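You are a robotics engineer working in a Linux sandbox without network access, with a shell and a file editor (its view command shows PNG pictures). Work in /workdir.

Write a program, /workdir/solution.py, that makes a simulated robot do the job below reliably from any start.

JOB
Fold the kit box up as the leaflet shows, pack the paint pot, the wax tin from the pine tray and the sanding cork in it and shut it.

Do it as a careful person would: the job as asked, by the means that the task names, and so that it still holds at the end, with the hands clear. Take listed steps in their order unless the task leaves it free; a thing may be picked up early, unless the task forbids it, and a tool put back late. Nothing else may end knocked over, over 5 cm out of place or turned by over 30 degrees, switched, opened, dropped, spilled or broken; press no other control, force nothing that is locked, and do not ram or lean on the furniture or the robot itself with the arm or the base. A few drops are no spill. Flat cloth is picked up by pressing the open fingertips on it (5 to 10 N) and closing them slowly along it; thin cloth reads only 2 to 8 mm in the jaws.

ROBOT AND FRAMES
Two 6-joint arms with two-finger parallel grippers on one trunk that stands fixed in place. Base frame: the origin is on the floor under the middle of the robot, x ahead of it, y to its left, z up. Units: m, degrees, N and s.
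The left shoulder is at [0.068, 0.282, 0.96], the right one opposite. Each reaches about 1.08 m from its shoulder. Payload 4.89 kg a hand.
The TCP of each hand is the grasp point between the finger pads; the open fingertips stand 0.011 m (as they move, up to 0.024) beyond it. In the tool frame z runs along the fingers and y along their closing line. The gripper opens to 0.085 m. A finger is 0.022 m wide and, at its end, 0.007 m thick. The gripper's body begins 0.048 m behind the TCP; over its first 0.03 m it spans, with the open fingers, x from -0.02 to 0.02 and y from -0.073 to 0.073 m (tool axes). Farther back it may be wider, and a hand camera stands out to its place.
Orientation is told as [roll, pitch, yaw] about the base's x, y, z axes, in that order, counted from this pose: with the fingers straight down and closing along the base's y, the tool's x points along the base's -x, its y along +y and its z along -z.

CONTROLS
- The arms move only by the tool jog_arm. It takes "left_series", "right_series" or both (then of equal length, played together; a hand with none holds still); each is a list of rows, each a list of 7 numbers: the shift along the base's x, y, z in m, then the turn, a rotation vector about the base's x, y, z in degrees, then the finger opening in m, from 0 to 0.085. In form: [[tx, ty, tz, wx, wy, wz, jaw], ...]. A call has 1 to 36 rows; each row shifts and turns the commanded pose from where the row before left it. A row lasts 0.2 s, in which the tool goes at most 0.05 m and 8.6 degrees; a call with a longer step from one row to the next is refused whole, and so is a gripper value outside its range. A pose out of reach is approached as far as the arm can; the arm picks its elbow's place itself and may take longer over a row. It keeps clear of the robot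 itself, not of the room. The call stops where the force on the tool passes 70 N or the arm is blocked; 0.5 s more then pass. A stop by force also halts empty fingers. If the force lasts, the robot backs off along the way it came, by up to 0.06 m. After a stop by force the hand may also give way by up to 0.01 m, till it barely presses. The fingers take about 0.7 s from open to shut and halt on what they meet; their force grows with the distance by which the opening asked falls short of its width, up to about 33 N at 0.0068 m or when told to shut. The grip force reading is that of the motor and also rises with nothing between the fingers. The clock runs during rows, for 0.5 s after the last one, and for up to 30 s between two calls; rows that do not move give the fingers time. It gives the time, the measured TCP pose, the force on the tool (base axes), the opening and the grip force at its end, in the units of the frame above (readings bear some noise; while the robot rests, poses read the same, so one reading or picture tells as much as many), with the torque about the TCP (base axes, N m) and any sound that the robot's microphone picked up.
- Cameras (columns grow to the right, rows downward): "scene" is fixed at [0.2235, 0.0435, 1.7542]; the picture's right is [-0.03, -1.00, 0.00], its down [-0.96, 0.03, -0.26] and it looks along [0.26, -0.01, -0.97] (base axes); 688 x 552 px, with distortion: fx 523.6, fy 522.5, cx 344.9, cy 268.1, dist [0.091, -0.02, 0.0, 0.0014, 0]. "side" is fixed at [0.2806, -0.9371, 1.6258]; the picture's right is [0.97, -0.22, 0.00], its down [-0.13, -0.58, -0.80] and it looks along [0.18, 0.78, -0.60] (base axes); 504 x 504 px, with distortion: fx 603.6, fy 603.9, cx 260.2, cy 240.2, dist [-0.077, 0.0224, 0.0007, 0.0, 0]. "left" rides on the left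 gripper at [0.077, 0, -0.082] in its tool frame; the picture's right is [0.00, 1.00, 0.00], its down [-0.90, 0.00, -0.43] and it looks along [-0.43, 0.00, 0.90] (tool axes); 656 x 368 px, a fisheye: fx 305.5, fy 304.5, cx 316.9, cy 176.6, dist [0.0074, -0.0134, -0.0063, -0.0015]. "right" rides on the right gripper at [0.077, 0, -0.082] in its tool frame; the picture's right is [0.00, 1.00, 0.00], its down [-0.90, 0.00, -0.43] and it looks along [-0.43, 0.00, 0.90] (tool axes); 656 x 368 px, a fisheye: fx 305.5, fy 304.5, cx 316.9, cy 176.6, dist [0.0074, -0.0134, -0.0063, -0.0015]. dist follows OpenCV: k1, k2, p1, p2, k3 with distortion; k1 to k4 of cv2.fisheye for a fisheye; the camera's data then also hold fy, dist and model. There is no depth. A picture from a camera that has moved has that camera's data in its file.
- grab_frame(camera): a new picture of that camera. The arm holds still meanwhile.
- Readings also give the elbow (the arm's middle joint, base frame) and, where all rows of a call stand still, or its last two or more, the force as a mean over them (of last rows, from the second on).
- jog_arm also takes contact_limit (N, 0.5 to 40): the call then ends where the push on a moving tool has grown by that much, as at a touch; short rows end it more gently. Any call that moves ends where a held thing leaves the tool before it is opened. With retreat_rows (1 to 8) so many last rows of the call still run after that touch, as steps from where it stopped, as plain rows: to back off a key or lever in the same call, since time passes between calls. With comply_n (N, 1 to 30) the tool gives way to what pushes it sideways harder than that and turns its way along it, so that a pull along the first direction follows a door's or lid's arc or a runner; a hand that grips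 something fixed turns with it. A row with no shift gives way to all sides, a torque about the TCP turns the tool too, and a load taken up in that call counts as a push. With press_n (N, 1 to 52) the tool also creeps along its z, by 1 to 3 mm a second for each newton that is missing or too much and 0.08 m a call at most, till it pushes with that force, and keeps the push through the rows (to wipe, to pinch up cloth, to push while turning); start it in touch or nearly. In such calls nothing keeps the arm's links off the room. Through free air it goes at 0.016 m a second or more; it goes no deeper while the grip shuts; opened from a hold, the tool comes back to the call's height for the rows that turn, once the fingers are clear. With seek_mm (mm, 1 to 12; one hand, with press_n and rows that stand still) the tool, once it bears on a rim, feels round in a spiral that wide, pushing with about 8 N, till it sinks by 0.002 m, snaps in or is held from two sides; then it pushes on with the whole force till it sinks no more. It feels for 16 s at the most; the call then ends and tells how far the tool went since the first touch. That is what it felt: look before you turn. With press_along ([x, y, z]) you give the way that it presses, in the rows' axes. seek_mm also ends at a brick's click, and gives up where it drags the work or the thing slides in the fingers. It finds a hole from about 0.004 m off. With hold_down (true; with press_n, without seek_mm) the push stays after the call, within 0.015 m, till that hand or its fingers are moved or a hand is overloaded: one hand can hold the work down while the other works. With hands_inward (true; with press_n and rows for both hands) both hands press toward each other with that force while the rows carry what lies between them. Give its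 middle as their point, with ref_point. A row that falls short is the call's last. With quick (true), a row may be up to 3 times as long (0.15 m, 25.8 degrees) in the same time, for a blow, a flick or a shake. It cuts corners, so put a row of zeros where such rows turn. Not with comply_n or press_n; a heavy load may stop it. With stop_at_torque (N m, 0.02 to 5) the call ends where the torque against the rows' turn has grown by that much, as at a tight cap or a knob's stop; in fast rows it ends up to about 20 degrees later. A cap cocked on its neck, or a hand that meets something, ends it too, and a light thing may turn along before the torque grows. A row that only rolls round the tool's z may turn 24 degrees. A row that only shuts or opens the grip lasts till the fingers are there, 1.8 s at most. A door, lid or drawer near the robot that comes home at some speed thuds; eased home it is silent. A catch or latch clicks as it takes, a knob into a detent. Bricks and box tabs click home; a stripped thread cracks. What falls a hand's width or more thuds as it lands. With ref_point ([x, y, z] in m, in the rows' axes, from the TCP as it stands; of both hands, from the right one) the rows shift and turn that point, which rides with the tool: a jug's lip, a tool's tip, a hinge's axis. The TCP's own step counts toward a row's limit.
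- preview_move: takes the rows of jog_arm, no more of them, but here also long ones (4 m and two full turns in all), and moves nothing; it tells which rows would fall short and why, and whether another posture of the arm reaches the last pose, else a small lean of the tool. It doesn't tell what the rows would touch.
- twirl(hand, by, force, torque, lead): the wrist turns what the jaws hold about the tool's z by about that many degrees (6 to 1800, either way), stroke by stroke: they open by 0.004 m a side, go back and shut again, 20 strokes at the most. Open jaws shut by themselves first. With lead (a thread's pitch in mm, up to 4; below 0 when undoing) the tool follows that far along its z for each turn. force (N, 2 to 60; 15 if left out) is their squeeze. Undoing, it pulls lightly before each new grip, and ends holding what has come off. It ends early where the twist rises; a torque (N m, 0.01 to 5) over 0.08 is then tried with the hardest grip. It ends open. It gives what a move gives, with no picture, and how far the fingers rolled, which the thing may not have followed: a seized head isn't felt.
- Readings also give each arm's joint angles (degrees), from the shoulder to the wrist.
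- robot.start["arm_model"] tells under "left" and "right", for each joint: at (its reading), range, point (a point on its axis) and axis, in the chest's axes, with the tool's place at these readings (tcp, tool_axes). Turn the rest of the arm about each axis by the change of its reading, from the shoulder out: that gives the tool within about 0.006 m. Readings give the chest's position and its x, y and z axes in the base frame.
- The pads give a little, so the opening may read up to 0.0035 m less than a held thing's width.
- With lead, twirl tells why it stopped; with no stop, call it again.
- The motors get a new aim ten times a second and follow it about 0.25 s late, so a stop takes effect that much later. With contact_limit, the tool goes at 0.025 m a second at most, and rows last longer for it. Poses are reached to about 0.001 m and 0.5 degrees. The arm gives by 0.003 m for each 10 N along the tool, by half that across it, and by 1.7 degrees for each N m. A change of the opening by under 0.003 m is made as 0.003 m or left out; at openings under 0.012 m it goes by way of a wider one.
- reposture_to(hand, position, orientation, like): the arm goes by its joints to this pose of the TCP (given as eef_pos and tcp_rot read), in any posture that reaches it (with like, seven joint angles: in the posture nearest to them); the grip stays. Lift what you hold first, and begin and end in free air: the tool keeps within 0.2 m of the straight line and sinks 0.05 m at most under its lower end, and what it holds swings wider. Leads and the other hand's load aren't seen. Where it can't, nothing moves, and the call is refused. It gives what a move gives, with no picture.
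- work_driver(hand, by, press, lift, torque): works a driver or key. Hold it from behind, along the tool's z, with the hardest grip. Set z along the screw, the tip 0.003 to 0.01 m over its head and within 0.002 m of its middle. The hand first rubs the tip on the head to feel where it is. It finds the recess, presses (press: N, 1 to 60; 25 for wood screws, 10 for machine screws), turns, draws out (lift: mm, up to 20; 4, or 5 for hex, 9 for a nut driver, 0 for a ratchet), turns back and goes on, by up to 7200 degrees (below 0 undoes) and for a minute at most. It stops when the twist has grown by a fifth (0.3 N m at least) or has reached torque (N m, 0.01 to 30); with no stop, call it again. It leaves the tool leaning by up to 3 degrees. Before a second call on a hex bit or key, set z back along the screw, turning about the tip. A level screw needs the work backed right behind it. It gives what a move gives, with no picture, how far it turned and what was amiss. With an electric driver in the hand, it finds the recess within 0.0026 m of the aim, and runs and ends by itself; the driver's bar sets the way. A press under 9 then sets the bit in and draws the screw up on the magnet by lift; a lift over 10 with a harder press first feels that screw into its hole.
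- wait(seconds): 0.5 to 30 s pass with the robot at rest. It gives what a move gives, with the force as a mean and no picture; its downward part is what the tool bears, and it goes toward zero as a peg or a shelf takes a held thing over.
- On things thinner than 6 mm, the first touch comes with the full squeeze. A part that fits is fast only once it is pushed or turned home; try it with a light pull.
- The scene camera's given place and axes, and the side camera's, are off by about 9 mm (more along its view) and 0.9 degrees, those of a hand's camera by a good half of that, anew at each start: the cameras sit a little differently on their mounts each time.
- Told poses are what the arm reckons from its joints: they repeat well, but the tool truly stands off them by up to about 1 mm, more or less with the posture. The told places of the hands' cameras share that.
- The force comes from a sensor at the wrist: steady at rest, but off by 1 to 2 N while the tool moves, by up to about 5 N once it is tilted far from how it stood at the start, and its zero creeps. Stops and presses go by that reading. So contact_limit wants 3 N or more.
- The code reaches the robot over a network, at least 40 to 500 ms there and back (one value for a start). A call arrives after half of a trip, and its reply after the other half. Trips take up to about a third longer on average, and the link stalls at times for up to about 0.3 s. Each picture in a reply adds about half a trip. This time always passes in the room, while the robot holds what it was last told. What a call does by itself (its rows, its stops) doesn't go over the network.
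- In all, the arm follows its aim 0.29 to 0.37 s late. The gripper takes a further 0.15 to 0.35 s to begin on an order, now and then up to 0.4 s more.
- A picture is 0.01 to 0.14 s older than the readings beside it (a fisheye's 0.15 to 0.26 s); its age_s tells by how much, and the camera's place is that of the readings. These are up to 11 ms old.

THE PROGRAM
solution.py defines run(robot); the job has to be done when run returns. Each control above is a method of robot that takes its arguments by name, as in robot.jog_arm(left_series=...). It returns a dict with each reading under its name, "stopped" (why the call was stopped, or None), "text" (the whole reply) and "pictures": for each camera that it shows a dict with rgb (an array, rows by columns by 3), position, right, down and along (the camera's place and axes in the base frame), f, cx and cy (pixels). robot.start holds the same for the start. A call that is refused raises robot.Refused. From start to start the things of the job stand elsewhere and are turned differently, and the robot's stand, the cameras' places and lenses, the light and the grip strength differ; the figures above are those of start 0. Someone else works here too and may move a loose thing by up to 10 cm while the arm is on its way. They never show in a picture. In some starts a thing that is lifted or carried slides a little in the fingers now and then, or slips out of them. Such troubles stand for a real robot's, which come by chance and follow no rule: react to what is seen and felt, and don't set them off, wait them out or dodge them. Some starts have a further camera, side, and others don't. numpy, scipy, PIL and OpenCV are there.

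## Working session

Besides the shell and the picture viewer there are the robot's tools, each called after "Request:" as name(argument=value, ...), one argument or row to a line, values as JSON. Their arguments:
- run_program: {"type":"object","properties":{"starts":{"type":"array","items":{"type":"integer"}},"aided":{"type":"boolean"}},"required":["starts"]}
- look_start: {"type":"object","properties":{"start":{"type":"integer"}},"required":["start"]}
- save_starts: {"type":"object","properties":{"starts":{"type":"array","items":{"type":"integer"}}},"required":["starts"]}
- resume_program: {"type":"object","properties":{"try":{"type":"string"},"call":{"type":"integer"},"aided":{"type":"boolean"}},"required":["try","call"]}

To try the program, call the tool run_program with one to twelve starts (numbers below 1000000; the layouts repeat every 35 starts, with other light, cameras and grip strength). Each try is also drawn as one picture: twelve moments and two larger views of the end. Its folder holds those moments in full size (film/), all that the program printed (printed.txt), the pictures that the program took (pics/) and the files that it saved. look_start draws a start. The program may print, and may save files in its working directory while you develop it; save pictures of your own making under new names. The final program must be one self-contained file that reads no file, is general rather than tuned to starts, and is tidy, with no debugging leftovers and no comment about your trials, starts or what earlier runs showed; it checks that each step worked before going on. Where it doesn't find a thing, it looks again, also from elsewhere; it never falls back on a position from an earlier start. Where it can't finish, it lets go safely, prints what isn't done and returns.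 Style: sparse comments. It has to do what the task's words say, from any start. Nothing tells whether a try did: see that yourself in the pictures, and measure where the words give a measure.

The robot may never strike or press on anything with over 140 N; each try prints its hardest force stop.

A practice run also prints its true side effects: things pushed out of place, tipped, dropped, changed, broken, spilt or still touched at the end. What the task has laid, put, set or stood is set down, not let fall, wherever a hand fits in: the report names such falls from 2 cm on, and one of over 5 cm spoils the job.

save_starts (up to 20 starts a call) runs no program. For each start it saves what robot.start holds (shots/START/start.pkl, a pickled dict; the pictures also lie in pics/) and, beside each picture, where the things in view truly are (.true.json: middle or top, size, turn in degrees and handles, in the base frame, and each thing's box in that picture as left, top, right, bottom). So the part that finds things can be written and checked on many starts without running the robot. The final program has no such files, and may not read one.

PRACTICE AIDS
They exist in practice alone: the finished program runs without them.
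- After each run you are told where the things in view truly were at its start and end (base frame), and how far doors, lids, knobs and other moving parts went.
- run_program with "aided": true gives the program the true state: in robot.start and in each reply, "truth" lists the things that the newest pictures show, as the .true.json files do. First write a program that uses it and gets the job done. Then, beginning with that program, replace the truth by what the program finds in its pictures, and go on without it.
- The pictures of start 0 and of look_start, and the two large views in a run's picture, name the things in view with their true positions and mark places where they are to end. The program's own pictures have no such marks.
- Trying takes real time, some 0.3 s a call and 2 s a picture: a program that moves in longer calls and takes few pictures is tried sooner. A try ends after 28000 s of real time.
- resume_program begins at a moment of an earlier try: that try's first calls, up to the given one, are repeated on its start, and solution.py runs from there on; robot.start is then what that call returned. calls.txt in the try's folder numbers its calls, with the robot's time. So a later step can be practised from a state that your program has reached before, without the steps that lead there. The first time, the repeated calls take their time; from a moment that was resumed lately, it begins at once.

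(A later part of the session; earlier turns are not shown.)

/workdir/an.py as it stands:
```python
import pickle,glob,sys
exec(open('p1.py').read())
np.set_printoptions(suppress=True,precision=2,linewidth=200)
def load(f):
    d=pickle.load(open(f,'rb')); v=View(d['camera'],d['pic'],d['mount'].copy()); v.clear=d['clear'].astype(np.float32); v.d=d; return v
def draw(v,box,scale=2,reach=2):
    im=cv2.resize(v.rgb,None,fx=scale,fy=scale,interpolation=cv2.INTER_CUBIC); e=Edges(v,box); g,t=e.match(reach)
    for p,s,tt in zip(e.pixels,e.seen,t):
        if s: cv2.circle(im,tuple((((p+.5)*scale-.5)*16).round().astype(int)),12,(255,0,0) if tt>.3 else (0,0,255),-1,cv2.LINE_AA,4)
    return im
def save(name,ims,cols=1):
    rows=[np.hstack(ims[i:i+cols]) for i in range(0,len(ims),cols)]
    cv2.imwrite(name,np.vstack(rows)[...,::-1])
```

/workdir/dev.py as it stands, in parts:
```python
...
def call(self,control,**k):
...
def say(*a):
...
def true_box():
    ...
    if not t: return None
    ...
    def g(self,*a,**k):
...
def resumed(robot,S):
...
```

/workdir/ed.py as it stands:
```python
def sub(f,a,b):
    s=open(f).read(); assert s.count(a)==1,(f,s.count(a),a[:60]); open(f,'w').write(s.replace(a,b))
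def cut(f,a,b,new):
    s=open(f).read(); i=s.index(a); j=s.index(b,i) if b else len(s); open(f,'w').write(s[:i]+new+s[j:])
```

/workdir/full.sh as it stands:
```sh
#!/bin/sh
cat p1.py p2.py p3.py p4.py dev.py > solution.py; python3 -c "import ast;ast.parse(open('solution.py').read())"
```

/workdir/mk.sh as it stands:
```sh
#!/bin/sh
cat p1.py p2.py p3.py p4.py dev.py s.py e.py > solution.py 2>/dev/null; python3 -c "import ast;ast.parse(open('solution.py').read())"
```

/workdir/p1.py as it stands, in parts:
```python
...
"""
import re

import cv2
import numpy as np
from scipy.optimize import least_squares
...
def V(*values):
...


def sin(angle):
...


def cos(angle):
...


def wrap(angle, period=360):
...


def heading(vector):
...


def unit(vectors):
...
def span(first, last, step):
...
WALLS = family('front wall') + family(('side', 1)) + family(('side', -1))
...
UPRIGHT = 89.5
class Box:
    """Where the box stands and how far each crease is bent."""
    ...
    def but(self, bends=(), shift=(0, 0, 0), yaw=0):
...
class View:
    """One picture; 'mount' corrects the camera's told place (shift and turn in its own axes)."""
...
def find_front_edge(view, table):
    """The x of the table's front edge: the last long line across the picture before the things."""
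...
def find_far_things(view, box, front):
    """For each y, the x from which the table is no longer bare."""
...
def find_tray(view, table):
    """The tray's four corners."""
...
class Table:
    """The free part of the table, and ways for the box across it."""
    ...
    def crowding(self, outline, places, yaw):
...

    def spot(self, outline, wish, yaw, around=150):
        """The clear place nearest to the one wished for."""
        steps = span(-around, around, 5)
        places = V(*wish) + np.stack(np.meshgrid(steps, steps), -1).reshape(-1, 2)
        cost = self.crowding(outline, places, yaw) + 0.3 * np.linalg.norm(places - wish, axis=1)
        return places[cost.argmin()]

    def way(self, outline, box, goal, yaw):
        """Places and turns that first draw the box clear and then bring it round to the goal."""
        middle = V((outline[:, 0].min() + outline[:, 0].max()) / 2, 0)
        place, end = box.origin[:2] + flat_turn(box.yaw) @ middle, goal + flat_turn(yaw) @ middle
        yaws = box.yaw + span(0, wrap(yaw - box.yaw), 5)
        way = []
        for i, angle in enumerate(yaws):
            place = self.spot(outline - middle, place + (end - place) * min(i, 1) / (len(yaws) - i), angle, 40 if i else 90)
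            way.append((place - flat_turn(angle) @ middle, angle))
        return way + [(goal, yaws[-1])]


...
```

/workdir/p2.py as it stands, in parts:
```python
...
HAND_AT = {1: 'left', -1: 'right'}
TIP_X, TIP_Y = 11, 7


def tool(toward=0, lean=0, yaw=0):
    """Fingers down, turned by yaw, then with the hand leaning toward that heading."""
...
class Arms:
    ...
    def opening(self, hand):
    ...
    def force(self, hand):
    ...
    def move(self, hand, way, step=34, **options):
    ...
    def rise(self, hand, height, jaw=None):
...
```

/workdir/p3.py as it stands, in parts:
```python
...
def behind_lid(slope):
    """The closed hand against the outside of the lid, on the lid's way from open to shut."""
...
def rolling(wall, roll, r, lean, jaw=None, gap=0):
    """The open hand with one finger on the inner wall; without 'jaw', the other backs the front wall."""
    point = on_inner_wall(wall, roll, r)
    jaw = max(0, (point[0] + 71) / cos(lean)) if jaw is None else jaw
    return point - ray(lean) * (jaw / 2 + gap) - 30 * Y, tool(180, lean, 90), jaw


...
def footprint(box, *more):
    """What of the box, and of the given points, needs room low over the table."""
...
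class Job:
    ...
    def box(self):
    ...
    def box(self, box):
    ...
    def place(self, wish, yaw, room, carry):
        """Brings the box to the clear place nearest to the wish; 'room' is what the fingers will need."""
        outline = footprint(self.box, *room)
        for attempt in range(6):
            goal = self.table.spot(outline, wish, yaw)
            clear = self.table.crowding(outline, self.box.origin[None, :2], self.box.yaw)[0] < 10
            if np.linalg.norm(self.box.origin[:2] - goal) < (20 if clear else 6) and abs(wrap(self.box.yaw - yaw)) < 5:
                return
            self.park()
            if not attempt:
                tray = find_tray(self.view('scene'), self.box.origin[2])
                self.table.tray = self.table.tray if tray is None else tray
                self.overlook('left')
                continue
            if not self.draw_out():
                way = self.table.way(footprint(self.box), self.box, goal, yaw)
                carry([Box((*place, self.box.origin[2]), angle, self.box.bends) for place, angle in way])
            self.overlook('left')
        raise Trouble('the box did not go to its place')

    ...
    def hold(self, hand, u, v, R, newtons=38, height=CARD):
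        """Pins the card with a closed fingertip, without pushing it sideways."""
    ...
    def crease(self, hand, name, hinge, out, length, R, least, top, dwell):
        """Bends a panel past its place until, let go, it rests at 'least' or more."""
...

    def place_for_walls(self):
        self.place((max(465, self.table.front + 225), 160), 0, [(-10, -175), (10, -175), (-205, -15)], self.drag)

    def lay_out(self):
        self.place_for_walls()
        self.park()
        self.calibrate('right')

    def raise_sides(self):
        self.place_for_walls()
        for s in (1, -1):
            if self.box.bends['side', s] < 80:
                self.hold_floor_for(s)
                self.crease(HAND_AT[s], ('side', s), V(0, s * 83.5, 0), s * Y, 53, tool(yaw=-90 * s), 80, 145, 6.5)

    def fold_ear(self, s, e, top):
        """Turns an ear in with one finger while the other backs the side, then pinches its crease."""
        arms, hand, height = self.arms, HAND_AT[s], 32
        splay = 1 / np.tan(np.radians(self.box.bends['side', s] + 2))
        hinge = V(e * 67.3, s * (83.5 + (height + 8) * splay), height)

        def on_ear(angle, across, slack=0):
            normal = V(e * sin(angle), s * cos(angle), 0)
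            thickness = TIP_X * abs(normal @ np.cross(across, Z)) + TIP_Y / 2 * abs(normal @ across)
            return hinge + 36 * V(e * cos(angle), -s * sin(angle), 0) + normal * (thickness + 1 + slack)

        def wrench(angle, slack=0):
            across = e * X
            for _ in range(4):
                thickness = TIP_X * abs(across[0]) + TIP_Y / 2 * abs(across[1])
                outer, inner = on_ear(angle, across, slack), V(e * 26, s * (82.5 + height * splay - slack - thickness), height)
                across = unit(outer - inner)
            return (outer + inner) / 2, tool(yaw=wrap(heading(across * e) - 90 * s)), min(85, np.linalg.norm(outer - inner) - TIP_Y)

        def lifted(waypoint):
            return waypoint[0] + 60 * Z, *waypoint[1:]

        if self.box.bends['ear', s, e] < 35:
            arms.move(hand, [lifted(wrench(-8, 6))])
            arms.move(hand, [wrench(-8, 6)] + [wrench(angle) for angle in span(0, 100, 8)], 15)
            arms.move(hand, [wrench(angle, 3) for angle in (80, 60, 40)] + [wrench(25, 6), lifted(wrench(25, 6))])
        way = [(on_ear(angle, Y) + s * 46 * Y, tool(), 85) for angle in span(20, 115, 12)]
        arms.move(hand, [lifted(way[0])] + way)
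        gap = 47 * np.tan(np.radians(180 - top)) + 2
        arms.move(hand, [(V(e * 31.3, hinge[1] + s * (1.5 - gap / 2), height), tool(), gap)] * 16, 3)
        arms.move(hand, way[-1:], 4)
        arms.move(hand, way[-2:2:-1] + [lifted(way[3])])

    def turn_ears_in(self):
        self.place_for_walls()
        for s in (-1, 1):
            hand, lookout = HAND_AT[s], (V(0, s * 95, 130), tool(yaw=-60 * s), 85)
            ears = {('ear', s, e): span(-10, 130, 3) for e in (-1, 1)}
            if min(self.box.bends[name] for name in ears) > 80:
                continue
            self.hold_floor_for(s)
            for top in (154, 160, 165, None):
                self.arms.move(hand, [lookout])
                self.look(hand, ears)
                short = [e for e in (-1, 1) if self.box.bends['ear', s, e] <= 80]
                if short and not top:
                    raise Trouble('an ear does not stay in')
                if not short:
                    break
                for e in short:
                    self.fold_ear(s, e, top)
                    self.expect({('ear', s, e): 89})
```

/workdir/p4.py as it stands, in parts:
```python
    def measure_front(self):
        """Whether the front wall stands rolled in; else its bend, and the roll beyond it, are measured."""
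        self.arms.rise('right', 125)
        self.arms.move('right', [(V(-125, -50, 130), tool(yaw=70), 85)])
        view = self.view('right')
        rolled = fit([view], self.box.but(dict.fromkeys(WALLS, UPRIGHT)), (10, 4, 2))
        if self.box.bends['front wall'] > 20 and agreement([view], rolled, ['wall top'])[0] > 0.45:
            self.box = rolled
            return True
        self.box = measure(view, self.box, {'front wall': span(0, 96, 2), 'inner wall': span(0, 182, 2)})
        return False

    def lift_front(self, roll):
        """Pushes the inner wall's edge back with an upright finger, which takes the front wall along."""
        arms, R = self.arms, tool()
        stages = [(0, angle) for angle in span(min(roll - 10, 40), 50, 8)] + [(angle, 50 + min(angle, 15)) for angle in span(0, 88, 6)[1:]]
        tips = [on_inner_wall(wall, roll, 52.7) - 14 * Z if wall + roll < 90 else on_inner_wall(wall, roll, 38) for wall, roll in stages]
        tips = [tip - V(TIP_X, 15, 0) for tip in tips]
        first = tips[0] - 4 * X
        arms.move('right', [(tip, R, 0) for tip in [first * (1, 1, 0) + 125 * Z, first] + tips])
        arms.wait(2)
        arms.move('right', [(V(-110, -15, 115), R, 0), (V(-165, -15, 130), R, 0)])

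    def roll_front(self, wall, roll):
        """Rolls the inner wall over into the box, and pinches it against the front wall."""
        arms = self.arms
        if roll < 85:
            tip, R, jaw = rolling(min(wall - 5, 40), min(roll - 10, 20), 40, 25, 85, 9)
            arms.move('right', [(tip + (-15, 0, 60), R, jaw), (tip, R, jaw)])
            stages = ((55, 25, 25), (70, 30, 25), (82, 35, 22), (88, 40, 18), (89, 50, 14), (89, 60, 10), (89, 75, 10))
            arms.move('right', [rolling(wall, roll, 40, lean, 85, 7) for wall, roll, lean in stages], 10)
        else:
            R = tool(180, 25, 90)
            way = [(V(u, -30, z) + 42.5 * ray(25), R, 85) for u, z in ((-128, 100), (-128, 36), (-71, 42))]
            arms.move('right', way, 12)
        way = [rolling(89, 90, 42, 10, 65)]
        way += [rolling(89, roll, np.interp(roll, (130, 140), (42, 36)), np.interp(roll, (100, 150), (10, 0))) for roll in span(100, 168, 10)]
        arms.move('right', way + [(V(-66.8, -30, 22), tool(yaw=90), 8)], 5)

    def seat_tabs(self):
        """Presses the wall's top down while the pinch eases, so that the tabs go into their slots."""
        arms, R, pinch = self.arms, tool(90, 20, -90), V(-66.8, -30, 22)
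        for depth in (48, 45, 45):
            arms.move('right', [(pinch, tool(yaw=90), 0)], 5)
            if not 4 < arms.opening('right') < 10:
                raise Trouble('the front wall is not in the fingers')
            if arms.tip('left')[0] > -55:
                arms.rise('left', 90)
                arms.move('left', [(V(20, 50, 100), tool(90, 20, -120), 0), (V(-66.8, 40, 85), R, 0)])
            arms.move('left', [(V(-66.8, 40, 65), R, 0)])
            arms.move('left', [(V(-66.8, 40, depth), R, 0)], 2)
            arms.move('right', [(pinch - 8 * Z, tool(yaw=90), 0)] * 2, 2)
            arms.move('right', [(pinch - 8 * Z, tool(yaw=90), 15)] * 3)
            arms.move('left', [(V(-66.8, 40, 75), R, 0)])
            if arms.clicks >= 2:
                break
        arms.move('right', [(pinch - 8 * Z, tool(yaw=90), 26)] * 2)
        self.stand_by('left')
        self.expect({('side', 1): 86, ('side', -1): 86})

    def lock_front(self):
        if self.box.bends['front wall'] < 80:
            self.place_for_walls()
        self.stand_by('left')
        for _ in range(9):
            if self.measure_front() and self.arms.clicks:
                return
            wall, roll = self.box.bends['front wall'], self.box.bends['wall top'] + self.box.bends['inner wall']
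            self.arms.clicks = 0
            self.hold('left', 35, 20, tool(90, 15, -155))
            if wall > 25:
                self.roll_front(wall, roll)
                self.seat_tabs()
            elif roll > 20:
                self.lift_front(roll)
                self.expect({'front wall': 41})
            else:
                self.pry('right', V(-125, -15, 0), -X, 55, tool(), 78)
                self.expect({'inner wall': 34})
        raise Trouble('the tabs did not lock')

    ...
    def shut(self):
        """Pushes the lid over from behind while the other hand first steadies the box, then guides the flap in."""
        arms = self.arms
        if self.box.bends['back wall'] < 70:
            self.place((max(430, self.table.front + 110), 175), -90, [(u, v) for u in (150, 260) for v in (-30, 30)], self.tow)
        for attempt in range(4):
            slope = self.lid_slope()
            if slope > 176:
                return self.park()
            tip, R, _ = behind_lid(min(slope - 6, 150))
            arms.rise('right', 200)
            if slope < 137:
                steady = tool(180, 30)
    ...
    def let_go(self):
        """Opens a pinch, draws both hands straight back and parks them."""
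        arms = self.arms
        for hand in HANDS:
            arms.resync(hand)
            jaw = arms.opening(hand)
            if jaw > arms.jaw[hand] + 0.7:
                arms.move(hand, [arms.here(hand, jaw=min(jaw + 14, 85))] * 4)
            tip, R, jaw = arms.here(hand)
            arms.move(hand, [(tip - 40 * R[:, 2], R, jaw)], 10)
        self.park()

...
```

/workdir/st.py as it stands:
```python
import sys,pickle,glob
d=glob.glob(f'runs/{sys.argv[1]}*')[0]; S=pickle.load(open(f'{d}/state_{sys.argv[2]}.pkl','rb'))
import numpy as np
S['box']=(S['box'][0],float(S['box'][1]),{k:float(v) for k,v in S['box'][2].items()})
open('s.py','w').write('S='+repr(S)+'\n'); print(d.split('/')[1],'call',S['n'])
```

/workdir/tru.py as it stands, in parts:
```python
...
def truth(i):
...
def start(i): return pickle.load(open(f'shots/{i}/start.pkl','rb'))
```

View /workdir/o.png

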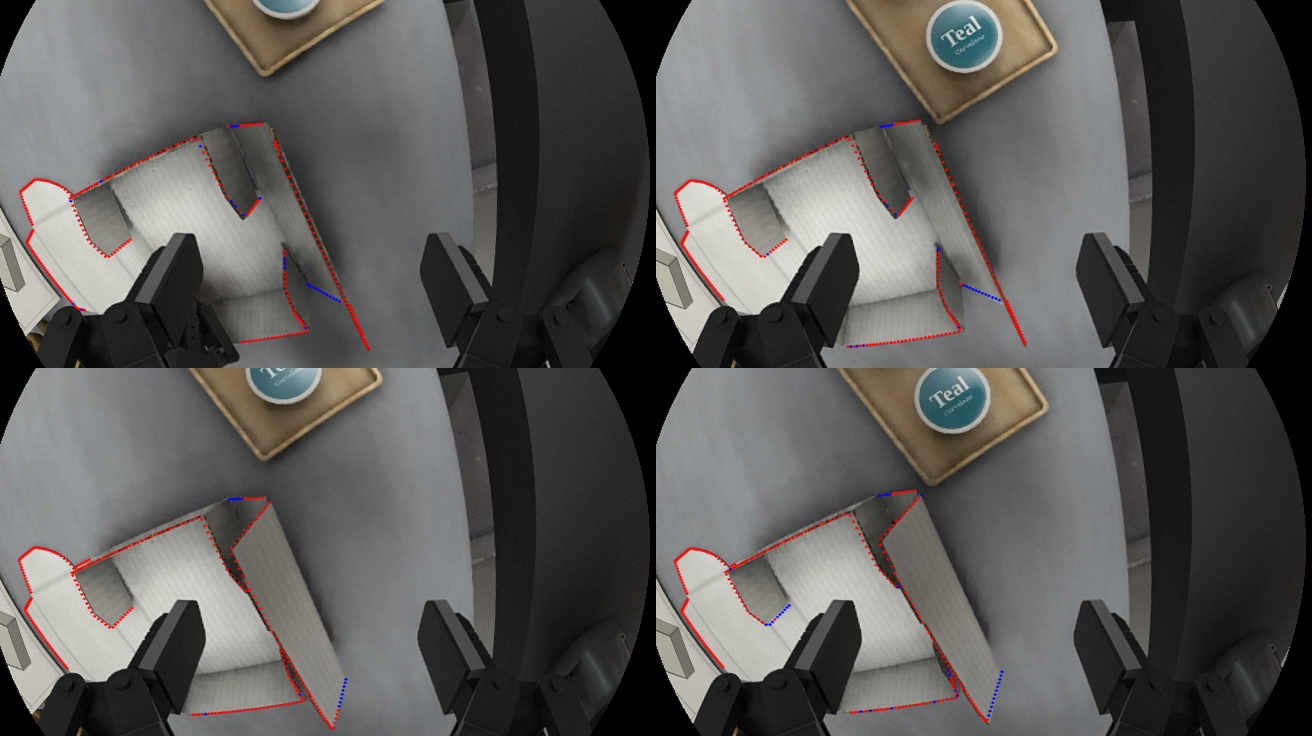

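```bash
cd /workdir && python3 st.py 037_start25 turn_ears_in && cat > e.py <<'EOF'
def run(robot):
    j=resumed(robot,S); a=j.arms; LOG['n']=275
    j.box=Box((438.39,185.07,740.62),2.9,{**j.box.bends,'front wall':42,'wall top':1,'inner wall':35})
    a.jaw['left']=0; a.jaw['right']=85
    def tell(w):
        r=a.call('grab_frame',camera='scene'); t=true_box()
        say(w,'tip',a.tip('right'),'F',a.force('right'),'L',a.force('left'),'open',round(a.opening('right'),1),'true',t.origin[:2],t.yaw,[t.bends[k] for k in('front wall','wall top','inner wall')])
    j.hold('left',35,20,tool(90,15,-155)); tell('held')
    wall,roll=42,36
    tip,R,jaw=rolling(min(wall-5,40),min(roll-10,20),40,25,85,9)
    a.move('right',[(tip+(-15,0,60),R,jaw),(tip,R,jaw)]); tell('down')
    for wall,roll,lean in ((55,25,25),(70,30,25),(82,35,22),(88,40,18),(89,50,14),(89,60,10),(89,75,10)):
        a.move('right',[rolling(wall,roll,40,lean,85,7)],10); tell((wall,roll))
    a.move('right',[rolling(89,90,42,10,65)],5); tell(90); a.call('grab_frame',camera='right')
    for roll in span(100,168,10):
        a.move('right',[rolling(89,roll,np.interp(roll,(130,140),(42,36)),np.interp(roll,(100,150),(10,0)))],5); tell(round(roll))
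    a.move('right',[(V(-66.8,-30,22),tool(yaw=90),8)],5); tell('end')
EOF
./mk.sh
```

```text
037_start25 call 211
```

Request:
resume_program(
  try="037_start25",
  call=275,
  aided=true,
)

```text
start 25: the program ran to its end; ended at 560 s after 42 calls; force stops 0; side effects: kit box is still touched; kit box front is still touched; kit box inner is still touched; picture: runs/039_start25/film.png
truly, at the start (base frame, m): kit box middle [0.474, 0.264, 0.741], turned 30.0 degrees; paint pot middle [0.294, 0.056, 0.756], turned -163.0 degrees; kit box inside top [0.473, 0.265, 0.742], turned 30.0 degrees; wax tin middle [0.315, -0.017, 0.754], turned -163.0 degrees; sanding cork middle [0.338, -0.092, 0.754], turned -163.0 degrees; kit box right lid wing middle [0.464, 0.481, 0.741], turned to 0.0 degrees (shut 90.0, open 0.0); kit box right back ear middle [0.521, 0.402, 0.741], turned to 0.0 degrees (shut 90.0, open 0.0); box leaflet middle [0.853, 0.063, 0.873], turned -89.0 degrees; kit box lid middle [0.379, 0.427, 0.741], turned to 0.0 degrees (shut 90.0, open 0.0); kit box right side middle [0.569, 0.319, 0.741], turned to -0.0 degrees (shut 90.0, open 0.0); kit box inner wall middle [0.551, 0.131, 0.741], turned to 0.0 degrees (shut 90.0, open 0.0); kit box back wall middle [0.426, 0.347, 0.741], turned to -0.0 degrees (shut 90.0, open 0.0); kit box lid flap middle [0.334, 0.503, 0.741], turned to 0.0 degrees (shut 90.0, open 0.0); kit box wall top middle [0.537, 0.156, 0.741], turned to -0.0 degrees (shut 90.0, open 0.0); kit box front wall middle [0.523, 0.181, 0.741], turned to -0.0 degrees (shut 90.0, open 0.0); kit box left front ear middle [0.428, 0.125, 0.741], turned to -0.0 degrees (shut 90.0, open 0.0)
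truly, at the end (base frame, m): kit box middle [0.437, 0.185, 0.741], turned -87.0 degrees; paint pot middle [0.294, 0.056, 0.756], turned -163.0 degrees; kit box inside top [0.438, 0.185, 0.742], turned -87.0 degrees; wax tin middle [0.315, -0.017, 0.754], turned -163.0 degrees; sanding cork middle [0.338, -0.092, 0.754], turned -163.0 degrees; kit box right front ear middle [0.373, 0.127, 0.768], turned to 90.0 degrees (shut 90.0, open 0.0); kit box wall top middle [0.37, 0.182, 0.796], turned to 51.3 degrees (shut 90.0, open 0.0); kit box inner wall middle [0.373, 0.182, 0.771], turned to 125.7 degrees (shut 90.0, open 0.0); kit box front wall middle [0.368, 0.182, 0.768], turned to 90.5 degrees (shut 90.0, open 0.0); kit box left back ear middle [0.502, 0.245, 0.768], turned to 88.1 degrees (shut 90.0, open 0.0); kit box left side middle [0.432, 0.27, 0.768], turned to 87.9 degrees (shut 90.0, open 0.0); kit box back wall middle [0.533, 0.191, 0.741], turned to 0.0 degrees (shut 90.0, open 0.0); kit box left front ear middle [0.367, 0.237, 0.768], turned to 90.0 degrees (shut 90.0, open 0.0); kit box right side middle [0.441, 0.101, 0.768], turned to 87.9 degrees (shut 90.0, open 0.0); kit box right back ear middle [0.508, 0.133, 0.768], turned to 88.6 degrees (shut 90.0, open 0.0); kit box lid middle [0.625, 0.196, 0.741], turned to -0.0 degrees (shut 90.0, open 0.0)
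truly, parts that move: kit box right lid wing turns from 90 (shut) to 0 (open) degrees: 0 at the start, 0 to 0.1 on the way, 0 at the end; kit box right back ear turns from 90 (shut) to 0 (open) degrees: 0 at the start, -9.5 to 156 on the way, 88.6 at the end; kit box lid turns from 90 (shut) to 0 (open) degrees: 0 at the start, 0 to 0 on the way, -0 at the end; kit box right side turns from 90 (shut) to 0 (open) degrees: -0 at the start, -0 to 142.4 on the way, 87.9 at the end; kit box inner wall turns from 90 (shut) to 0 (open) degrees: 0 at the start, 0 to 125.8 on the way, 125.7 at the end; kit box back wall turns from 90 (shut) to 0 (open) degrees: -0 at the start, -0 to -0 on the way, 0 at the end; kit box lid flap turns from 90 (shut) to 0 (open) degrees: 0 at the start, 0 to 0 on the way, 0 at the end; kit box wall top turns from 90 (shut) to 0 (open) degrees: -0 at the start, -0 to 51.3 on the way, 51.3 at the end
```

```bash
cd /workdir && cat runs/039_start25/log.txt | cut -c1-200; ls runs/039_start25/pics | tail -30 | tr '\n' ' '
```

```text
[280 531s] held tip [-126.3  -49.5  130.7] F [0.3 0.5 0.3] L [-2.4  0.  35.3] open 85.1 true [436. 185.] 3.0 [47.3, 1.2, 27.9]
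[282 534s] down tip [-183.3  -29.6   48.1] F [0.2 0.8 0.7] L [-2.8 -0.2 38.2] open 85.1 true [436. 185.] 3.0 [47.3, 1.2, 27.9]
[284 536s] (55, 25) tip [-154.   -29.9   67.7] F [-0.1  0.7 -0.2] L [-2.9  0.1 38.1] open 85.1 true [436. 185.] 3.0 [57.1, 1.2, 27.9]
[286 537s] (70, 30) tip [-126.2  -29.7   74.3] F [-0.5  0.2  0.1] L [-2.6  0.1 37.6] open 85.1 true [436. 185.] 3.0 [72.2, 1.7, 29.3]
[288 538s] (82, 35) tip [-104.3  -29.6   76. ] F [-0.8  0.2  0.2] L [-2.5  0.2 37.9] open 85.1 true [436. 185.] 3.0 [83.4, 2.9, 32.7]
[290 540s] (88, 40) tip [-92.7 -29.4  75.9] F [-0.2  0.1  0.3] L [-2.7  0.3 37.9] open 85.1 true [436. 185.] 3.0 [89.1, 4.0, 36.2]
[292 541s] (89, 50) tip [-86.  -29.8  74. ] F [-0.6  0.   1.1] L [-2.4  0.2 38. ] open 85.1 true [436. 185.] 3.0 [91.3, 6.2, 42.1]
[294 542s] (89, 60) tip [-82.7 -29.4  71.4] F [-0.6  1.1  0.8] L [-1.9  0.2 37.1] open 85.1 true [436. 185.] 3.0 [91.6, 8.1, 49.1]
[296 543s] (89, 75) tip [-77.5 -29.2  62.8] F [-0.1 -1.   2.9] L [-2.1  0.1 37.7] open 85.1 true [436. 185.] 3.0 [92.1, 11.0, 58.7]
[298 545s] 90 tip [-56.4 -29.3  55.6] F [-0.1 -0.4  5.3] L [-2.2  0.6 37.7] open 67.2 true [436. 185.] 3.0 [92.0, 10.7, 68.4]
[301 547s] 100 tip [-48.  -29.4  53.3] F [-4.5 -2.  14.9] L [-1.7  0.9 37.1] open 49.9 true [436. 185.] 3.0 [91.9, 7.6, 77.7]
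[303 548s] 110 tip [-48.4 -29.4  50.2] F [-1.8 -3.4 20. ] L [-1.6  1.  37.1] open 49.6 true [436. 185.] 3.0 [91.7, 6.4, 84.2]
[305 550s] 119 tip [-48.6 -29.1  48.8] F [-3.2 -6.7 30.2] L [-1.1  1.1 36.7] open 48.0 true [436. 185.] 3.0 [91.5, 5.7, 88.9]
[307 551s] 129 tip [-48.9 -29.1  44.5] F [ 0.5 -7.1 32.2] L [-1.2  1.4 36.8] open 48.8 true [436. 185.] 3.0 [91.2, 4.5, 95.4]
[309 552s] 139 tip [-56.2 -29.6  29.5] F [-3.7  0.1  3.1] L [-1.9  1.  37.7] open 32.0 true [436. 185.] 3.0 [90.5, 11.7, 121.0]
[311 554s] 149 tip [-59.  -29.4  28.3] F [-2.5 -0.5  5.9] L [-2.8  0.1 38. ] open 26.4 true [436. 185.] 3.0 [90.5, 18.5, 122.6]
[313 556s] 158 tip [-61.7 -29.2  24.4] F [-1.9 -0.2  5.5] L [-2.6  0.2 37.7] open 21.6 true [436. 186.] 3.0 [90.5, 28.1, 123.9]
[315 558s] 168 tip [-63.8 -29.4  20.5] F [-0.6  0.8  2.2] L [-2.7  0.2 37.5] open 17.3 true [436. 186.] 3.0 [90.0, 36.2, 124.4]
[317 559s] end tip [-67.9 -30.   20.2] F [-2.8  2.4 -4. ] L [-1.8 -0.  37.8] open 7.7 true [437. 185.] 3.0 [90.5, 51.2, 125.8]
335_scene.json 335_scene.png 337_scene.json 337_scene.png 339_scene.json 339_scene.png 341_scene.json 341_scene.png 343_scene.json 343_scene.png 344_right.json 344_right.png 346_scene.json 346_scene.png 348_scene.json 348_scene.png 350_scene.json 350_scene.png 352_scene.json 352_scene.png 354_scene.json 354_scene.png 356_scene.json 356_scene.png 358_scene.json 358_scene.png 360_scene.json 360_scene.png 362_scene.json 362_scene.png 
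```

```bash
cd /workdir && cat t4.py tru.py
```

```text
exec(open('an.py').read())
S={}
for n in(90,100,105): S[n]={('side',1):span(0,110,2)}
for n in(118,128,133): S[n]={('side',-1):span(0,110,2)}
for n in(144,161): S[n]={('ear',-1,e):span(-10,130,3) for e in(-1,1)}
for n in(172,189): S[n]={('ear',1,e):span(-10,130,3) for e in(-1,1)}
for n in(196,213,220,238): S[n]={'front wall': span(0, 96, 2), 'inner wall': span(0, 182, 2)}
for n in(264,275,280): S[n]={'flap':span(0,110,2)}
for n in(292,302,307): S[n]={('wing',-1):span(0,110,2)}
for n in(318,329,334,339): S[n]={('wing',1):span(0,110,2)}
for n in(345,360): S[n]={'back wall':span(0,80,2)}
S[378]={};S[385]={}
for FAR in (0,):
  box=None; print('FAR',FAR)
  for n,sc in S.items():
    v=load(f'runs/035_start16/v{n:03d}.pkl'); t=Box(*v.d['true']); o=Box(*v.d['box'])
    if box is None: box=o
    if n==264: box=Box(o.origin,o.yaw,box.bends).but(dict.fromkeys(WALLS,UPRIGHT))
    if n==238:
        box=fit([v],box.but(dict.fromkeys(WALLS,UPRIGHT)),(10,4,2)); print('top',agreement([v],box,['wall top'])); continue
    if n==220: print('top',agreement([v],fit([v],box.but(dict.fromkeys(WALLS,UPRIGHT)),(10,4,2)),['wall top']))
    box=measure(v,box,sc)
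    print(n,(box.origin-t.origin)[:2].round(1),round(box.yaw-t.yaw,1),'%.2f'%agreement([v],box)[0],*[f'{k}={box.bends[k]:.0f}({t.bends[k]:.0f})'.replace(', ','').replace("'",'') for k in PANELS if abs(box.bends[k]-t.bends[k])>4 and not(box.locked and k in WALLS)],end=' | ')
  print()
import json,glob,pickle,numpy as np
def truth(i):
    T={}
    for f in glob.glob(f'shots/{i}/pics/*.true.json'):
        for t in json.load(open(f))['things']: T[t['name']]=t
    return T
def start(i): return pickle.load(open(f'shots/{i}/start.pkl','rb'))
```

```bash
cd /workdir && cat > x.py <<'EOF'
from ed import *
sub('p1.py','import re\n\n','import re\nfrom contextlib import suppress\n\n')
sub('p4.py',"""            arms.move(hand, [(tip - 40 * R[:, 2], R, jaw)], 10)""","""            with suppress(Trouble):
                arms.move(hand, [(tip - 40 * R[:, 2], R, jaw)], 10)""")
cut('p3.py',"    def place_for_walls(self):","    def lay_out(self):",'''    def place_for_walls(self, room=((-10, -175), (10, -175))):
        self.place((max(465, self.table.front + 225), 160), 0, [*room, (-205, PRY_V)], self.drag)

''')
cut('p3.py',"    def fold_ear(self, s, e, top):","    def turn_ears_in(self):",'''    def fold_ear(self, s, e, top):
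        """Turns an ear in with one finger while the other backs the side, then pinches its crease."""
        arms, hand, height = self.arms, HAND_AT[s], 34
        splay = 1 / np.tan(np.radians(min(self.box.bends['side', s] + 2, 86)))
        hinge, backing = V(e * 67.3, s * (83.5 + (height + 8) * splay), height), 87

        def on_ear(angle, across, slack=0):
            normal = V(e * sin(angle), s * cos(angle), 0)
            thickness = TIP_X * abs(normal @ np.cross(across, Z)) + TIP_Y / 2 * abs(normal @ across)
            return hinge + 36 * V(e * cos(angle), -s * sin(angle), 0) + normal * (thickness + 1 + slack)

        def wrench(angle, slack=0):
            across = e * X
            for _ in range(4):
                thickness = TIP_X * abs(across[0]) + TIP_Y / 2 * abs(across[1])
                outer, inner = on_ear(angle, across, slack), V(e * 26, s * (82.5 + height * splay - slack - thickness), height)
                across = unit(outer - inner)
            return (outer + inner) / 2, tool(yaw=wrap(heading(across * e) - 90 * s)), min(85, np.linalg.norm(outer - inner) - TIP_Y)

        def pushing(angle):
            finger = on_ear(angle, Y)
            jaw = 46 if angle < 95 else backing - s * finger[1] - TIP_Y / 2
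            return finger + s * Y * (jaw + TIP_Y) / 2, tool(0, np.interp(angle, (20, 80), (12, 0)) * (e < 0)), jaw

        def lifted(waypoint):
            return waypoint[0] + 60 * Z, *waypoint[1:]

        if self.box.bends['ear', s, e] < 35:
            arms.move(hand, [lifted(wrench(-8, 6))])
            arms.move(hand, [wrench(-8, 6)] + [wrench(angle) for angle in span(0, 100, 8)], 15)
            arms.move(hand, [wrench(angle, 3) for angle in (80, 60, 40)] + [wrench(25, 6), lifted(wrench(25, 6))])
        way = [pushing(angle) for angle in span(20, 115, 12)]
        arms.move(hand, [lifted(way[0])] * 2 + way)
        gap = 47 * np.tan(np.radians(180 - top)) + 2
        arms.move(hand, [(V(e * 31.3, s * (backing - gap / 2), height), tool(), gap)] * 16, 3)
        arms.move(hand, way[-1:], 4)
        arms.move(hand, way[-2:2:-1] + [lifted(way[3])])

''')
sub('p3.py',"80, 145, 6.5)","82, 150, 6.5)")
sub('p2.py',"TIP_X, TIP_Y = 11, 7\n","TIP_X, TIP_Y = 11, 7\nPRY_V, ROLL_V = -30, -42\n")
sub('p3.py',"- 30 * Y, tool(180, lean, 90), jaw","+ ROLL_V * Y, tool(180, lean, 90), jaw") if "- 30 * Y" in open('p3.py').read() else sub('p2.py',"- 30 * Y, tool(180, lean, 90), jaw","+ ROLL_V * Y, tool(180, lean, 90), jaw")
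sub('p4.py',"self.arms.rise('right', 125)\n        self.arms.move('right', [(V(-125","self.arms.rise('right', 88)\n        self.arms.move('right', [(V(-125")
sub('p4.py',"tips = [tip - V(TIP_X, 15, 0) for tip in tips]","tips = [tip + V(-TIP_X, PRY_V, 0) for tip in tips]")
sub('p4.py',"[first * (1, 1, 0) + 125 * Z, first]","[first * (1, 1, 0) + 90 * Z, first]")
sub('p4.py',"[(V(-110, -15, 115), R, 0), (V(-165, -15, 130), R, 0)]","[(V(-110, PRY_V, 115), R, 0), (V(-150, PRY_V, 130), R, 0)]")
sub('p4.py',"V(u, -30, z) + 42.5","V(u, ROLL_V, z) + 42.5")
sub('p4.py',"[(V(-66.8, -30, 22), tool(yaw=90), 8)], 5)","[(V(-66.8, ROLL_V, 22), tool(yaw=90), 8)], 5)")
sub('p4.py',"tool(90, 20, -90), V(-66.8, -30, 22)","tool(90, 20, -90), V(-66.8, ROLL_V, 22)")
sub('p4.py',"V(-125, -15, 0), -X, 55","V(-125, PRY_V, 0), -X, 55")
sub('p4.py',"            self.place_for_walls()\n","            self.place_for_walls(room=())\n")
sub('p4.py',"self.hold('left', 35, 20, tool(90, 15, -155))","self.hold('left', 35, 10, tool(90, 15, -155))")
EOF
python3 x.py; ./full.sh
cat > t6.py <<'EOF'
exec(open('p1.py').read()); exec(open('p2.py').read()); exec(open('p3.py').read())
from tru import *
np.set_printoptions(suppress=True,precision=0,linewidth=200)
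for i in range(35):
    T=truth(i); s=start(i); t=T.get('kit box inside') or T['kit box']
    box=Box((*(1000*np.array(t.get('top') or t['centre'])[:2]),740),t['yaw']+90)
    v=View('scene',s['pictures']['scene'])
    front=find_front_edge(v,740); tray=find_tray(v,740)
    if front is None or tray is None: print(i,'none',front); continue
    tb=Table(front,find_far_things(v,box,front),tray)
    flat=Box((0,0,0),0); sides=flat.but({('side',1):84,('side',-1):84}); ears=sides.but({('ear',a,b):88 for a in(1,-1) for b in (1,-1)})
    locked=flat.but(dict.fromkeys(WALLS,UPRIGHT)); last=locked.but({'back wall':34,('wing',1):87,('wing',-1):87,'flap':49})
    w=(max(465,front+225),160); r=[(-10,-175),(10,-175),(-205,PRY_V)]
    out=[]
    for b,room,wish,yaw in((flat,r,w,0),(sides,r,w,0),(ears,r[2:],w,0),(locked,[(330,-10),(205,-168),(205,168)],(max(380,front+90),175),0),(last,[(u,v) for u in(150,260) for v in(-30,30)],(max(430,front+110),175),-90)):
        o=footprint(b,*room); g=tb.spot(o,wish,yaw); out.append(f'{g}{tb.crowding(o,g[None],yaw)[0]:3.0f}')
    print(i,int(front),'ytray',int(tray[:,1].max()),*out)
EOF
python3 t6.py
```

```text
0 242 ytray 46 [482. 190.]  0 [467. 160.]  0 [467. 160.]  0 [380. 175.]  0 [480. 195.]  0
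1 193 ytray -34 [465. 155.]  0 [465. 155.]  0 [465. 155.]  0 [380. 175.]  0 [415. 220.]  1
2 145 ytray -112 [375. 135.]  0 [375. 135.]  0 [375. 135.]  0 [350. 175.]  1 [430. 175.]  0
3 237 ytray -71 [420. 160.]  1 [420. 160.]  1 [420. 160.]  1 [380. 175.]  0 [435. 185.]  0
4 255 ytray 21 [465. 205.]  1 [465. 205.]  1 [470. 160.]  0 [380. 175.]  0 [520. 160.]  0
5 299 ytray 8 [474. 170.]  0 [474. 170.]  0 [474. 160.]  0 [389. 175.]  0 [400. 200.]  0
6 235 ytray -7 [465. 160.]  0 [465. 160.]  0 [465. 160.]  0 [380. 175.]  0 [450. 240.]  0
7 182 ytray -51 [415. 160.]  0 [415. 160.]  0 [415. 160.]  0 [380. 175.]  0 [425. 205.]  0
8 179 ytray -6 [380. 140.] 37 [415. 125.]  0 [415. 125.]  0 [355. 175.]  0 [430. 175.]  0
9 230 ytray 57 [475. 205.]  0 [475. 205.]  0 [465. 160.]  0 [380. 175.]  0 [460. 300.]  0
10 195 ytray 29 [400. 215.]  0 [400. 215.]  0 [445. 125.]  0 [380. 175.]  0 [465. 165.]  0
11 212 ytray 7 [445. 175.]  0 [445. 175.]  0 [445. 175.]  0 [380. 175.]  0 [455. 200.]  0
12 192 ytray 8 [465. 160.]  0 [465. 160.]  0 [465. 160.]  0 [380. 175.]  0 [465. 210.]  0
13 225 ytray -38 [465. 160.]  0 [465. 160.]  0 [465. 160.]  0 [380. 175.]  0 [430. 210.]  0
14 281 ytray 87 [521. 240.]  0 [526. 210.]  2 [501. 165.]  0 [380. 185.]  0 [380. 225.]  0
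15 244 ytray 37 [459. 185.]  0 [469. 160.]  0 [469. 160.]  0 [380. 175.]  0 [500. 200.]  0
16 233 ytray -94 [415. 160.]  0 [415. 160.]  0 [415. 160.]  0 [380. 175.]  0 [430. 175.]  0
17 215 ytray -33 [465. 160.]  0 [465. 160.]  0 [465. 160.]  0 [380. 175.]  0 [410. 220.]  0
18 207 ytray -10 [445. 150.]  0 [445. 150.]  0 [445. 150.]  0 [380. 175.]  0 [445. 195.]  0
19 213 ytray -64 [450. 160.]  1 [450. 160.]  1 [450. 160.]  1 [380. 175.]  0 [435. 195.]  1
20 246 ytray -44 [471. 160.]  0 [471. 160.]  0 [471. 160.]  0 [380. 175.]  0 [450. 215.]  0
21 241 ytray -50 [461. 155.]  0 [461. 155.]  0 [461. 155.]  0 [380. 175.]  0 [430. 215.]  0
22 241 ytray -36 [466. 160.]  0 [466. 160.]  0 [466. 160.]  0 [380. 175.]  0 [440. 205.]  0
23 212 ytray 49 [425. 215.]  1 [425. 215.]  1 [430. 155.]  0 [380. 175.]  0 [450. 300.]  0
24 204 ytray -25 [440. 160.]  0 [440. 160.]  0 [440. 160.]  0 [380. 175.]  0 [450. 230.]  0
25 184 ytray 92 [425. 240.]  0 [435. 190.]  1 [435. 190.]  1 [380. 185.]  0 [430. 175.]  0
26 191 ytray 5 [465. 160.]  0 [465. 160.]  0 [465. 160.]  0 [380. 175.]  0 [445. 190.]  0
27 190 ytray -63 [465. 160.]  0 [465. 160.]  0 [465. 160.]  0 [380. 175.]  0 [425. 190.]  1
28 245 ytray -16 [470. 160.]  0 [470. 160.]  0 [470. 160.]  0 [380. 175.]  0 [455. 220.]  0
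29 193 ytray 2 [465. 155.]  0 [465. 155.]  0 [465. 155.]  0 [380. 175.]  0 [450. 165.]  0
30 282 ytray 17 [512. 170.]  1 [512. 170.]  1 [507. 160.]  0 [380. 175.]  0 [365. 160.]  0
31 195 ytray -51 [435. 195.]  0 [435. 195.]  0 [435. 195.]  0 [380. 175.]  0 [420. 205.]  0
32 289 ytray -52 [514. 160.]  0 [514. 160.]  0 [514. 160.]  0 [380. 175.]  0 [420. 185.]  0
33 219 ytray -18 [465. 170.]  0 [465. 170.]  0 [465. 160.]  0 [380. 175.]  0 [350. 175.]  0
34 304 ytray -52 [529. 160.]  0 [529. 160.]  0 [529. 160.]  0 [394. 175.]  0 [430. 180.]  0
```

```bash
cd /workdir && cat > x.py <<'EOF'
from ed import *
cut('p1.py',"    def spot(self, outline, wish, yaw, around=150):","    def way(self",'''    def spot(self, outline, wish, yaw, around=150, leftward=1):
        """The clear place nearest to the one wished for; a shift to the left counts 'leftward' times."""
        steps = span(-around, around, 5)
        dx, dy = (grid.ravel() for grid in np.meshgrid(steps, steps))
        places = V(*wish) + np.c_[dx, dy]
        cost = self.crowding(outline, places, yaw) + 0.3 * np.hypot(dx, np.where(dy > 0, leftward * dy, dy))
        return places[cost.argmin()]

''')
sub('p3.py',"goal = self.table.spot(outline, wish, yaw)","goal = self.table.spot(outline, wish, yaw, 170, 4)")
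EOF
python3 x.py; ./full.sh; sed -i 's/g=tb.spot(o,wish,yaw)/g=tb.spot(o,wish,yaw,170,4)/' t6.py; python3 t6.py | awk '{print $1,$2,$4,$(NF-3),$(NF-2),$(NF-1),$NF}' | tr '\n' ';'
python3 - <<'EOF'
import pickle
exec(open('/workdir/p1.py').read()); exec(open('/workdir/p2.py').read()); exec(open('/workdir/p3.py').read())
np.set_printoptions(suppress=True,precision=0,linewidth=200)
print()
for r in ('037_start23','037_start25','037_start0','037_start21'):
    S=pickle.load(open(f'/workdir/runs/{r}/state_lay_out.pkl','rb')); f,far,tr=S['table']; front=f; tb=Table(f,[np.array(x) for x in far],np.array(tr))
    flat=Box((0,0,0),0); sides=flat.but({('side',1):84,('side',-1):84}); ears=sides.but({('ear',a,b):88 for a in(1,-1) for b in (1,-1)})
    locked=flat.but(dict.fromkeys(WALLS,UPRIGHT)); last=locked.but({'back wall':34,('wing',1):87,('wing',-1):87,'flap':49})
    w=(max(465,front+225),160); rr=[(-10,-175),(10,-175),(-205,PRY_V)]
    out=[]
    for b,room,wish,yaw in((flat,rr,w,0),(sides,rr,w,0),(ears,rr[2:],w,0),(locked,[(330,-10),(205,-168),(205,168)],(max(380,front+90),175),0),(last,[(u,v) for u in(150,260) for v in(-30,30)],(max(430,front+110),175),-90)):
        o=footprint(b,*room); g=tb.spot(o,wish,yaw,170,4); out.append(f'{g}{tb.crowding(o,g[None],yaw)[0]:3.0f}')
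    print(r,f,*out, np.array(tr).round().tolist())
EOF
```

```text
0 242 46 0 [490. 165.] 0;1 193 -34 0 [490. 175.] 0;2 145 -112 1 [430. 175.] 0;3 237 -71 0 [460. 180.] 1;4 255 21 0 [520. 160.] 0;5 299 8 0 [380. 180.] 0;6 235 -7 0 [575. 150.] 0;7 182 -51 0 [490. 175.] 0;8 179 -6 0 [430. 175.] 0;9 230 57 0 [285. 175.] 0;10 195 29 0 [465. 165.] 0;11 212 7 0 [475. 180.] 0;12 192 8 0 [490. 180.] 0;13 225 -38 0 [495. 195.] 0;14 281 87 0 [350. 190.] 1;15 244 37 0 [505. 180.] 0;16 233 -94 0 [430. 175.] 0;17 215 -33 0 [335. 205.] 0;18 207 -10 0 [470. 180.] 0;19 213 -64 0 [440. 195.] 0;20 246 -44 0 [285. 175.] 0;21 241 -50 0 [295. 175.] 0;22 241 -36 0 [490. 185.] 0;23 212 49 0 [570. 175.] 0;24 204 -25 0 [510. 120.] 0;25 184 92 0 [430. 175.] 0;26 191 5 0 [460. 175.] 0;27 190 -63 0 [425. 190.] 1;28 245 -16 0 [520. 190.] 0;29 193 2 0 [450. 165.] 0;30 282 17 0 [365. 160.] 0;31 195 -51 0 [365. 185.] 0;32 289 -52 0 [405. 180.] 0;33 219 -18 0 [350. 175.] 0;34 304 -52 0 [425. 175.] 0;
037_start23 191.0 [405. 215.]  0 [405. 215.]  0 [410. 150.]  0 [380. 175.]  0 [545. 175.]  0 [[500.0, -94.0], [266.0, -45.0], [286.0, 50.0], [520.0, 2.0]]
037_start25 191.0 [415. 260.]  0 [380. 205.]  0 [370. 200.]  2 [315. 185.]  0 [440. 175.]  0 [[302.0, -143.0], [235.0, 86.0], [328.0, 114.0], [395.0, -116.0]]
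037_start0 242.0 [477. 180.]  2 [467. 160.]  0 [467. 160.]  0 [380. 175.]  0 [490. 155.]  0 [[411.0, -213.0], [314.0, -197.0], [353.0, 37.0], [450.0, 21.0]]
037_start21 242.0 [467. 160.]  0 [467. 160.]  0 [467. 160.]  0 [380. 175.]  0 [300. 175.]  0 [[573.0, -173.0], [335.0, -150.0], [345.0, -53.0], [583.0, -76.0]]
```

```bash
cd /workdir && cat > x.py <<'EOF'
from ed import *
cut('p1.py',"    def spot(self, outline, wish, yaw, around=150, leftward=1):","    def way(self",'''    def spot(self, outline, wish, yaw, around=150, cramp=1):
        """The clear place nearest to the one wished for; shifts toward the left shoulder count 'cramp' times."""
        steps = span(-around, around, 5)
        shifts = np.stack(np.meshgrid(steps, steps), -1).reshape(-1, 2)
        effort = np.linalg.norm(np.where(shifts * (-1, 1) > 0, cramp * shifts, shifts), axis=1)
        places = V(*wish) + shifts
        return places[(self.crowding(outline, places, yaw) + 0.3 * effort).argmin()]

''')
sub('p3.py',"wish, yaw, 170, 4)","wish, yaw, cramp=3)")
sub('p4.py',"-90, [(u, v) for u in (150, 260) for v in (-30, 30)], self.tow)","-90, [(135, -85), (135, 85)], self.tow)")
EOF
python3 x.py; ./full.sh; sed -i 's/g=tb.spot(o,wish,yaw,170,4)/g=tb.spot(o,wish,yaw,cramp=3)/; s/\[(u,v) for u in(150,260) for v in(-30,30)\]/[(135,-85),(135,85)]/' t6.py; python3 t6.py | tr -d '.[' | tr -s ' ' | sed 's/ytray//'
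python3 - <<'EOF'
import pickle
exec(open('/workdir/p1.py').read()); exec(open('/workdir/p2.py').read()); exec(open('/workdir/p3.py').read())
np.set_printoptions(suppress=True,precision=0,linewidth=200)
print([behind_lid(s)[0] for s in (20,25,30,50)])
for r in ('037_start23','037_start25','037_start0','037_start21'):
    S=pickle.load(open(f'/workdir/runs/{r}/state_lay_out.pkl','rb')); f,far,tr=S['table']; front=f; tb=Table(f,[np.array(x) for x in far],np.array(tr))
    flat=Box((0,0,0),0); sides=flat.but({('side',1):84,('side',-1):84}); ears=sides.but({('ear',a,b):88 for a in(1,-1) for b in (1,-1)})
    locked=flat.but(dict.fromkeys(WALLS,UPRIGHT)); last=locked.but({'back wall':34,('wing',1):87,('wing',-1):87,'flap':49})
    w=(max(465,front+225),160); rr=[(-10,-175),(10,-175),(-205,PRY_V)]
    out=[]
    for b,room,wish,yaw in((flat,rr,w,0),(sides,rr,w,0),(ears,rr[2:],w,0),(locked,[(330,-10),(205,-168),(205,168)],(max(380,front+90),175),0),(last,[(135,-85),(135,85)],(max(430,front+110),175),-90)):
        o=footprint(b,*room); g=tb.spot(o,wish,yaw,cramp=3); out.append(f'{g}{tb.crowding(o,g[None],yaw)[0]:3.0f}')
    print(r,f,*out); print(np.array(far[1])[::8])
EOF
```

```text
0 242  46 482 190] 0 467 160] 0 467 160] 0 380 175] 0 425 175] 0
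1 193  -34 465 155] 0 465 155] 0 465 155] 0 380 175] 0 430 175] 0
2 145  -112 375 135] 0 375 135] 0 435 15] 0 375 95] 0 430 175] 0
3 237  -71 420 160] 1 420 160] 1 455 30] 0 380 175] 0 430 175] 0
4 255  21 480 205] 3 480 205] 3 475 160] 4 380 175] 0 430 175] 0
5 299  8 474 170] 0 474 170] 0 524 90] 0 389 175] 0 430 175] 0
6 235  -7 465 160] 0 465 160] 0 465 160] 0 380 175] 0 430 175] 0
7 182  -51 420 150] 4 420 150] 4 420 150] 4 380 175] 0 430 175] 0
8 179  -6 380 140] 37 420 115] 1 420 115] 1 375 145] 0 430 175] 0
9 230  57 485 200] 1 485 200] 1 465 160] 0 380 175] 0 470 190] 0
10 195  29 400 210] 2 400 210] 2 445 125] 0 380 175] 0 430 175] 0
11 212  7 445 175] 0 445 175] 0 445 175] 0 380 175] 0 430 175] 0
12 192  8 465 160] 0 465 160] 0 465 160] 0 380 175] 0 430 175] 0
13 225  -38 465 160] 0 465 160] 0 465 160] 0 380 175] 0 430 175] 0
14 281  87 521 240] 0 486 30] 0 501 165] 0 380 185] 0 430 175] 0
15 244  37 484 185] 1 469 160] 0 469 160] 0 380 175] 0 430 175] 0
16 233  -94 460 90] 0 460 90] 0 460 90] 0 380 175] 0 430 175] 0
17 215  -33 465 160] 0 465 160] 0 465 160] 0 380 175] 0 430 175] 0
18 207  -10 450 140] 0 450 140] 0 450 140] 0 380 175] 0 430 175] 0
19 213  -64 450 160] 1 450 160] 1 450 160] 1 380 175] 0 430 175] 0
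20 246  -44 471 160] 0 471 160] 0 471 160] 0 380 175] 0 430 175] 0
21 241  -50 466 145] 0 466 145] 0 466 145] 0 380 175] 0 430 175] 0
22 241  -36 466 160] 0 466 160] 0 466 160] 0 380 175] 0 430 175] 0
23 212  49 425 215] 1 425 215] 1 430 155] 0 380 175] 0 450 185] 0
24 204  -25 440 160] 0 440 160] 0 440 160] 0 380 175] 0 430 175] 0
25 184  92 435 240] 2 435 190] 1 435 190] 1 405 175] 0 435 175] 1
26 191  5 465 160] 0 465 160] 0 465 160] 0 380 175] 0 430 175] 0
27 190  -63 465 160] 0 465 160] 0 465 160] 0 380 175] 0 430 175] 0
28 245  -16 470 160] 0 470 160] 0 470 160] 0 380 175] 0 430 175] 0
29 193  2 465 155] 0 465 155] 0 465 155] 0 380 175] 0 430 175] 0
30 282  17 527 165] 0 527 165] 0 507 160] 0 380 175] 0 430 175] 0
31 195  -51 435 195] 0 435 195] 0 435 195] 0 380 175] 0 430 175] 0
32 289  -52 514 160] 0 514 160] 0 514 160] 0 380 175] 0 430 175] 0
33 219  -18 465 170] 0 465 170] 0 465 160] 0 380 175] 0 430 175] 0
34 304  -52 529 160] 0 529 160] 0 529 160] 0 394 175] 0 430 175] 0
[array([242.,   0.,  -2.]), array([233.,   0.,  31.]), array([225.,   0.,  54.]), array([193.,   0., 110.])]
037_start23 191.0 [410. 215.]  1 [410. 215.]  1 [410. 150.]  0 [380. 175.]  0 [455. 180.]  0
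[827. 753. 749. 747. 745. 741. 737. 741. 731. 725. 719. 729. 827. 805. 769. 771. 827. 827. 827. 695.]
037_start25 191.0 [430. 260.]  1 [430. 210.]  0 [430. 210.]  0 [410. 190.]  4 [450. 175.]  0
[733. 765. 751. 749. 753. 747. 749. 751. 747. 747. 743. 743. 827. 827. 827. 777. 685. 775. 797. 799.]
037_start0 242.0 [477. 180.]  2 [467. 160.]  0 [467. 160.]  0 [380. 175.]  0 [425. 175.]  0
[878. 828. 826. 818. 814. 808. 804. 798. 794. 786. 788. 862. 878. 854. 816. 822. 878. 878. 878. 878.]
037_start21 242.0 [467. 160.]  0 [467. 160.]  0 [467. 160.]  0 [380. 175.]  0 [430. 175.]  0
[798. 800. 814. 810. 816. 820. 820. 830. 834. 836. 878. 878. 842. 816. 834. 878. 878. 878. 878. 878.]
```

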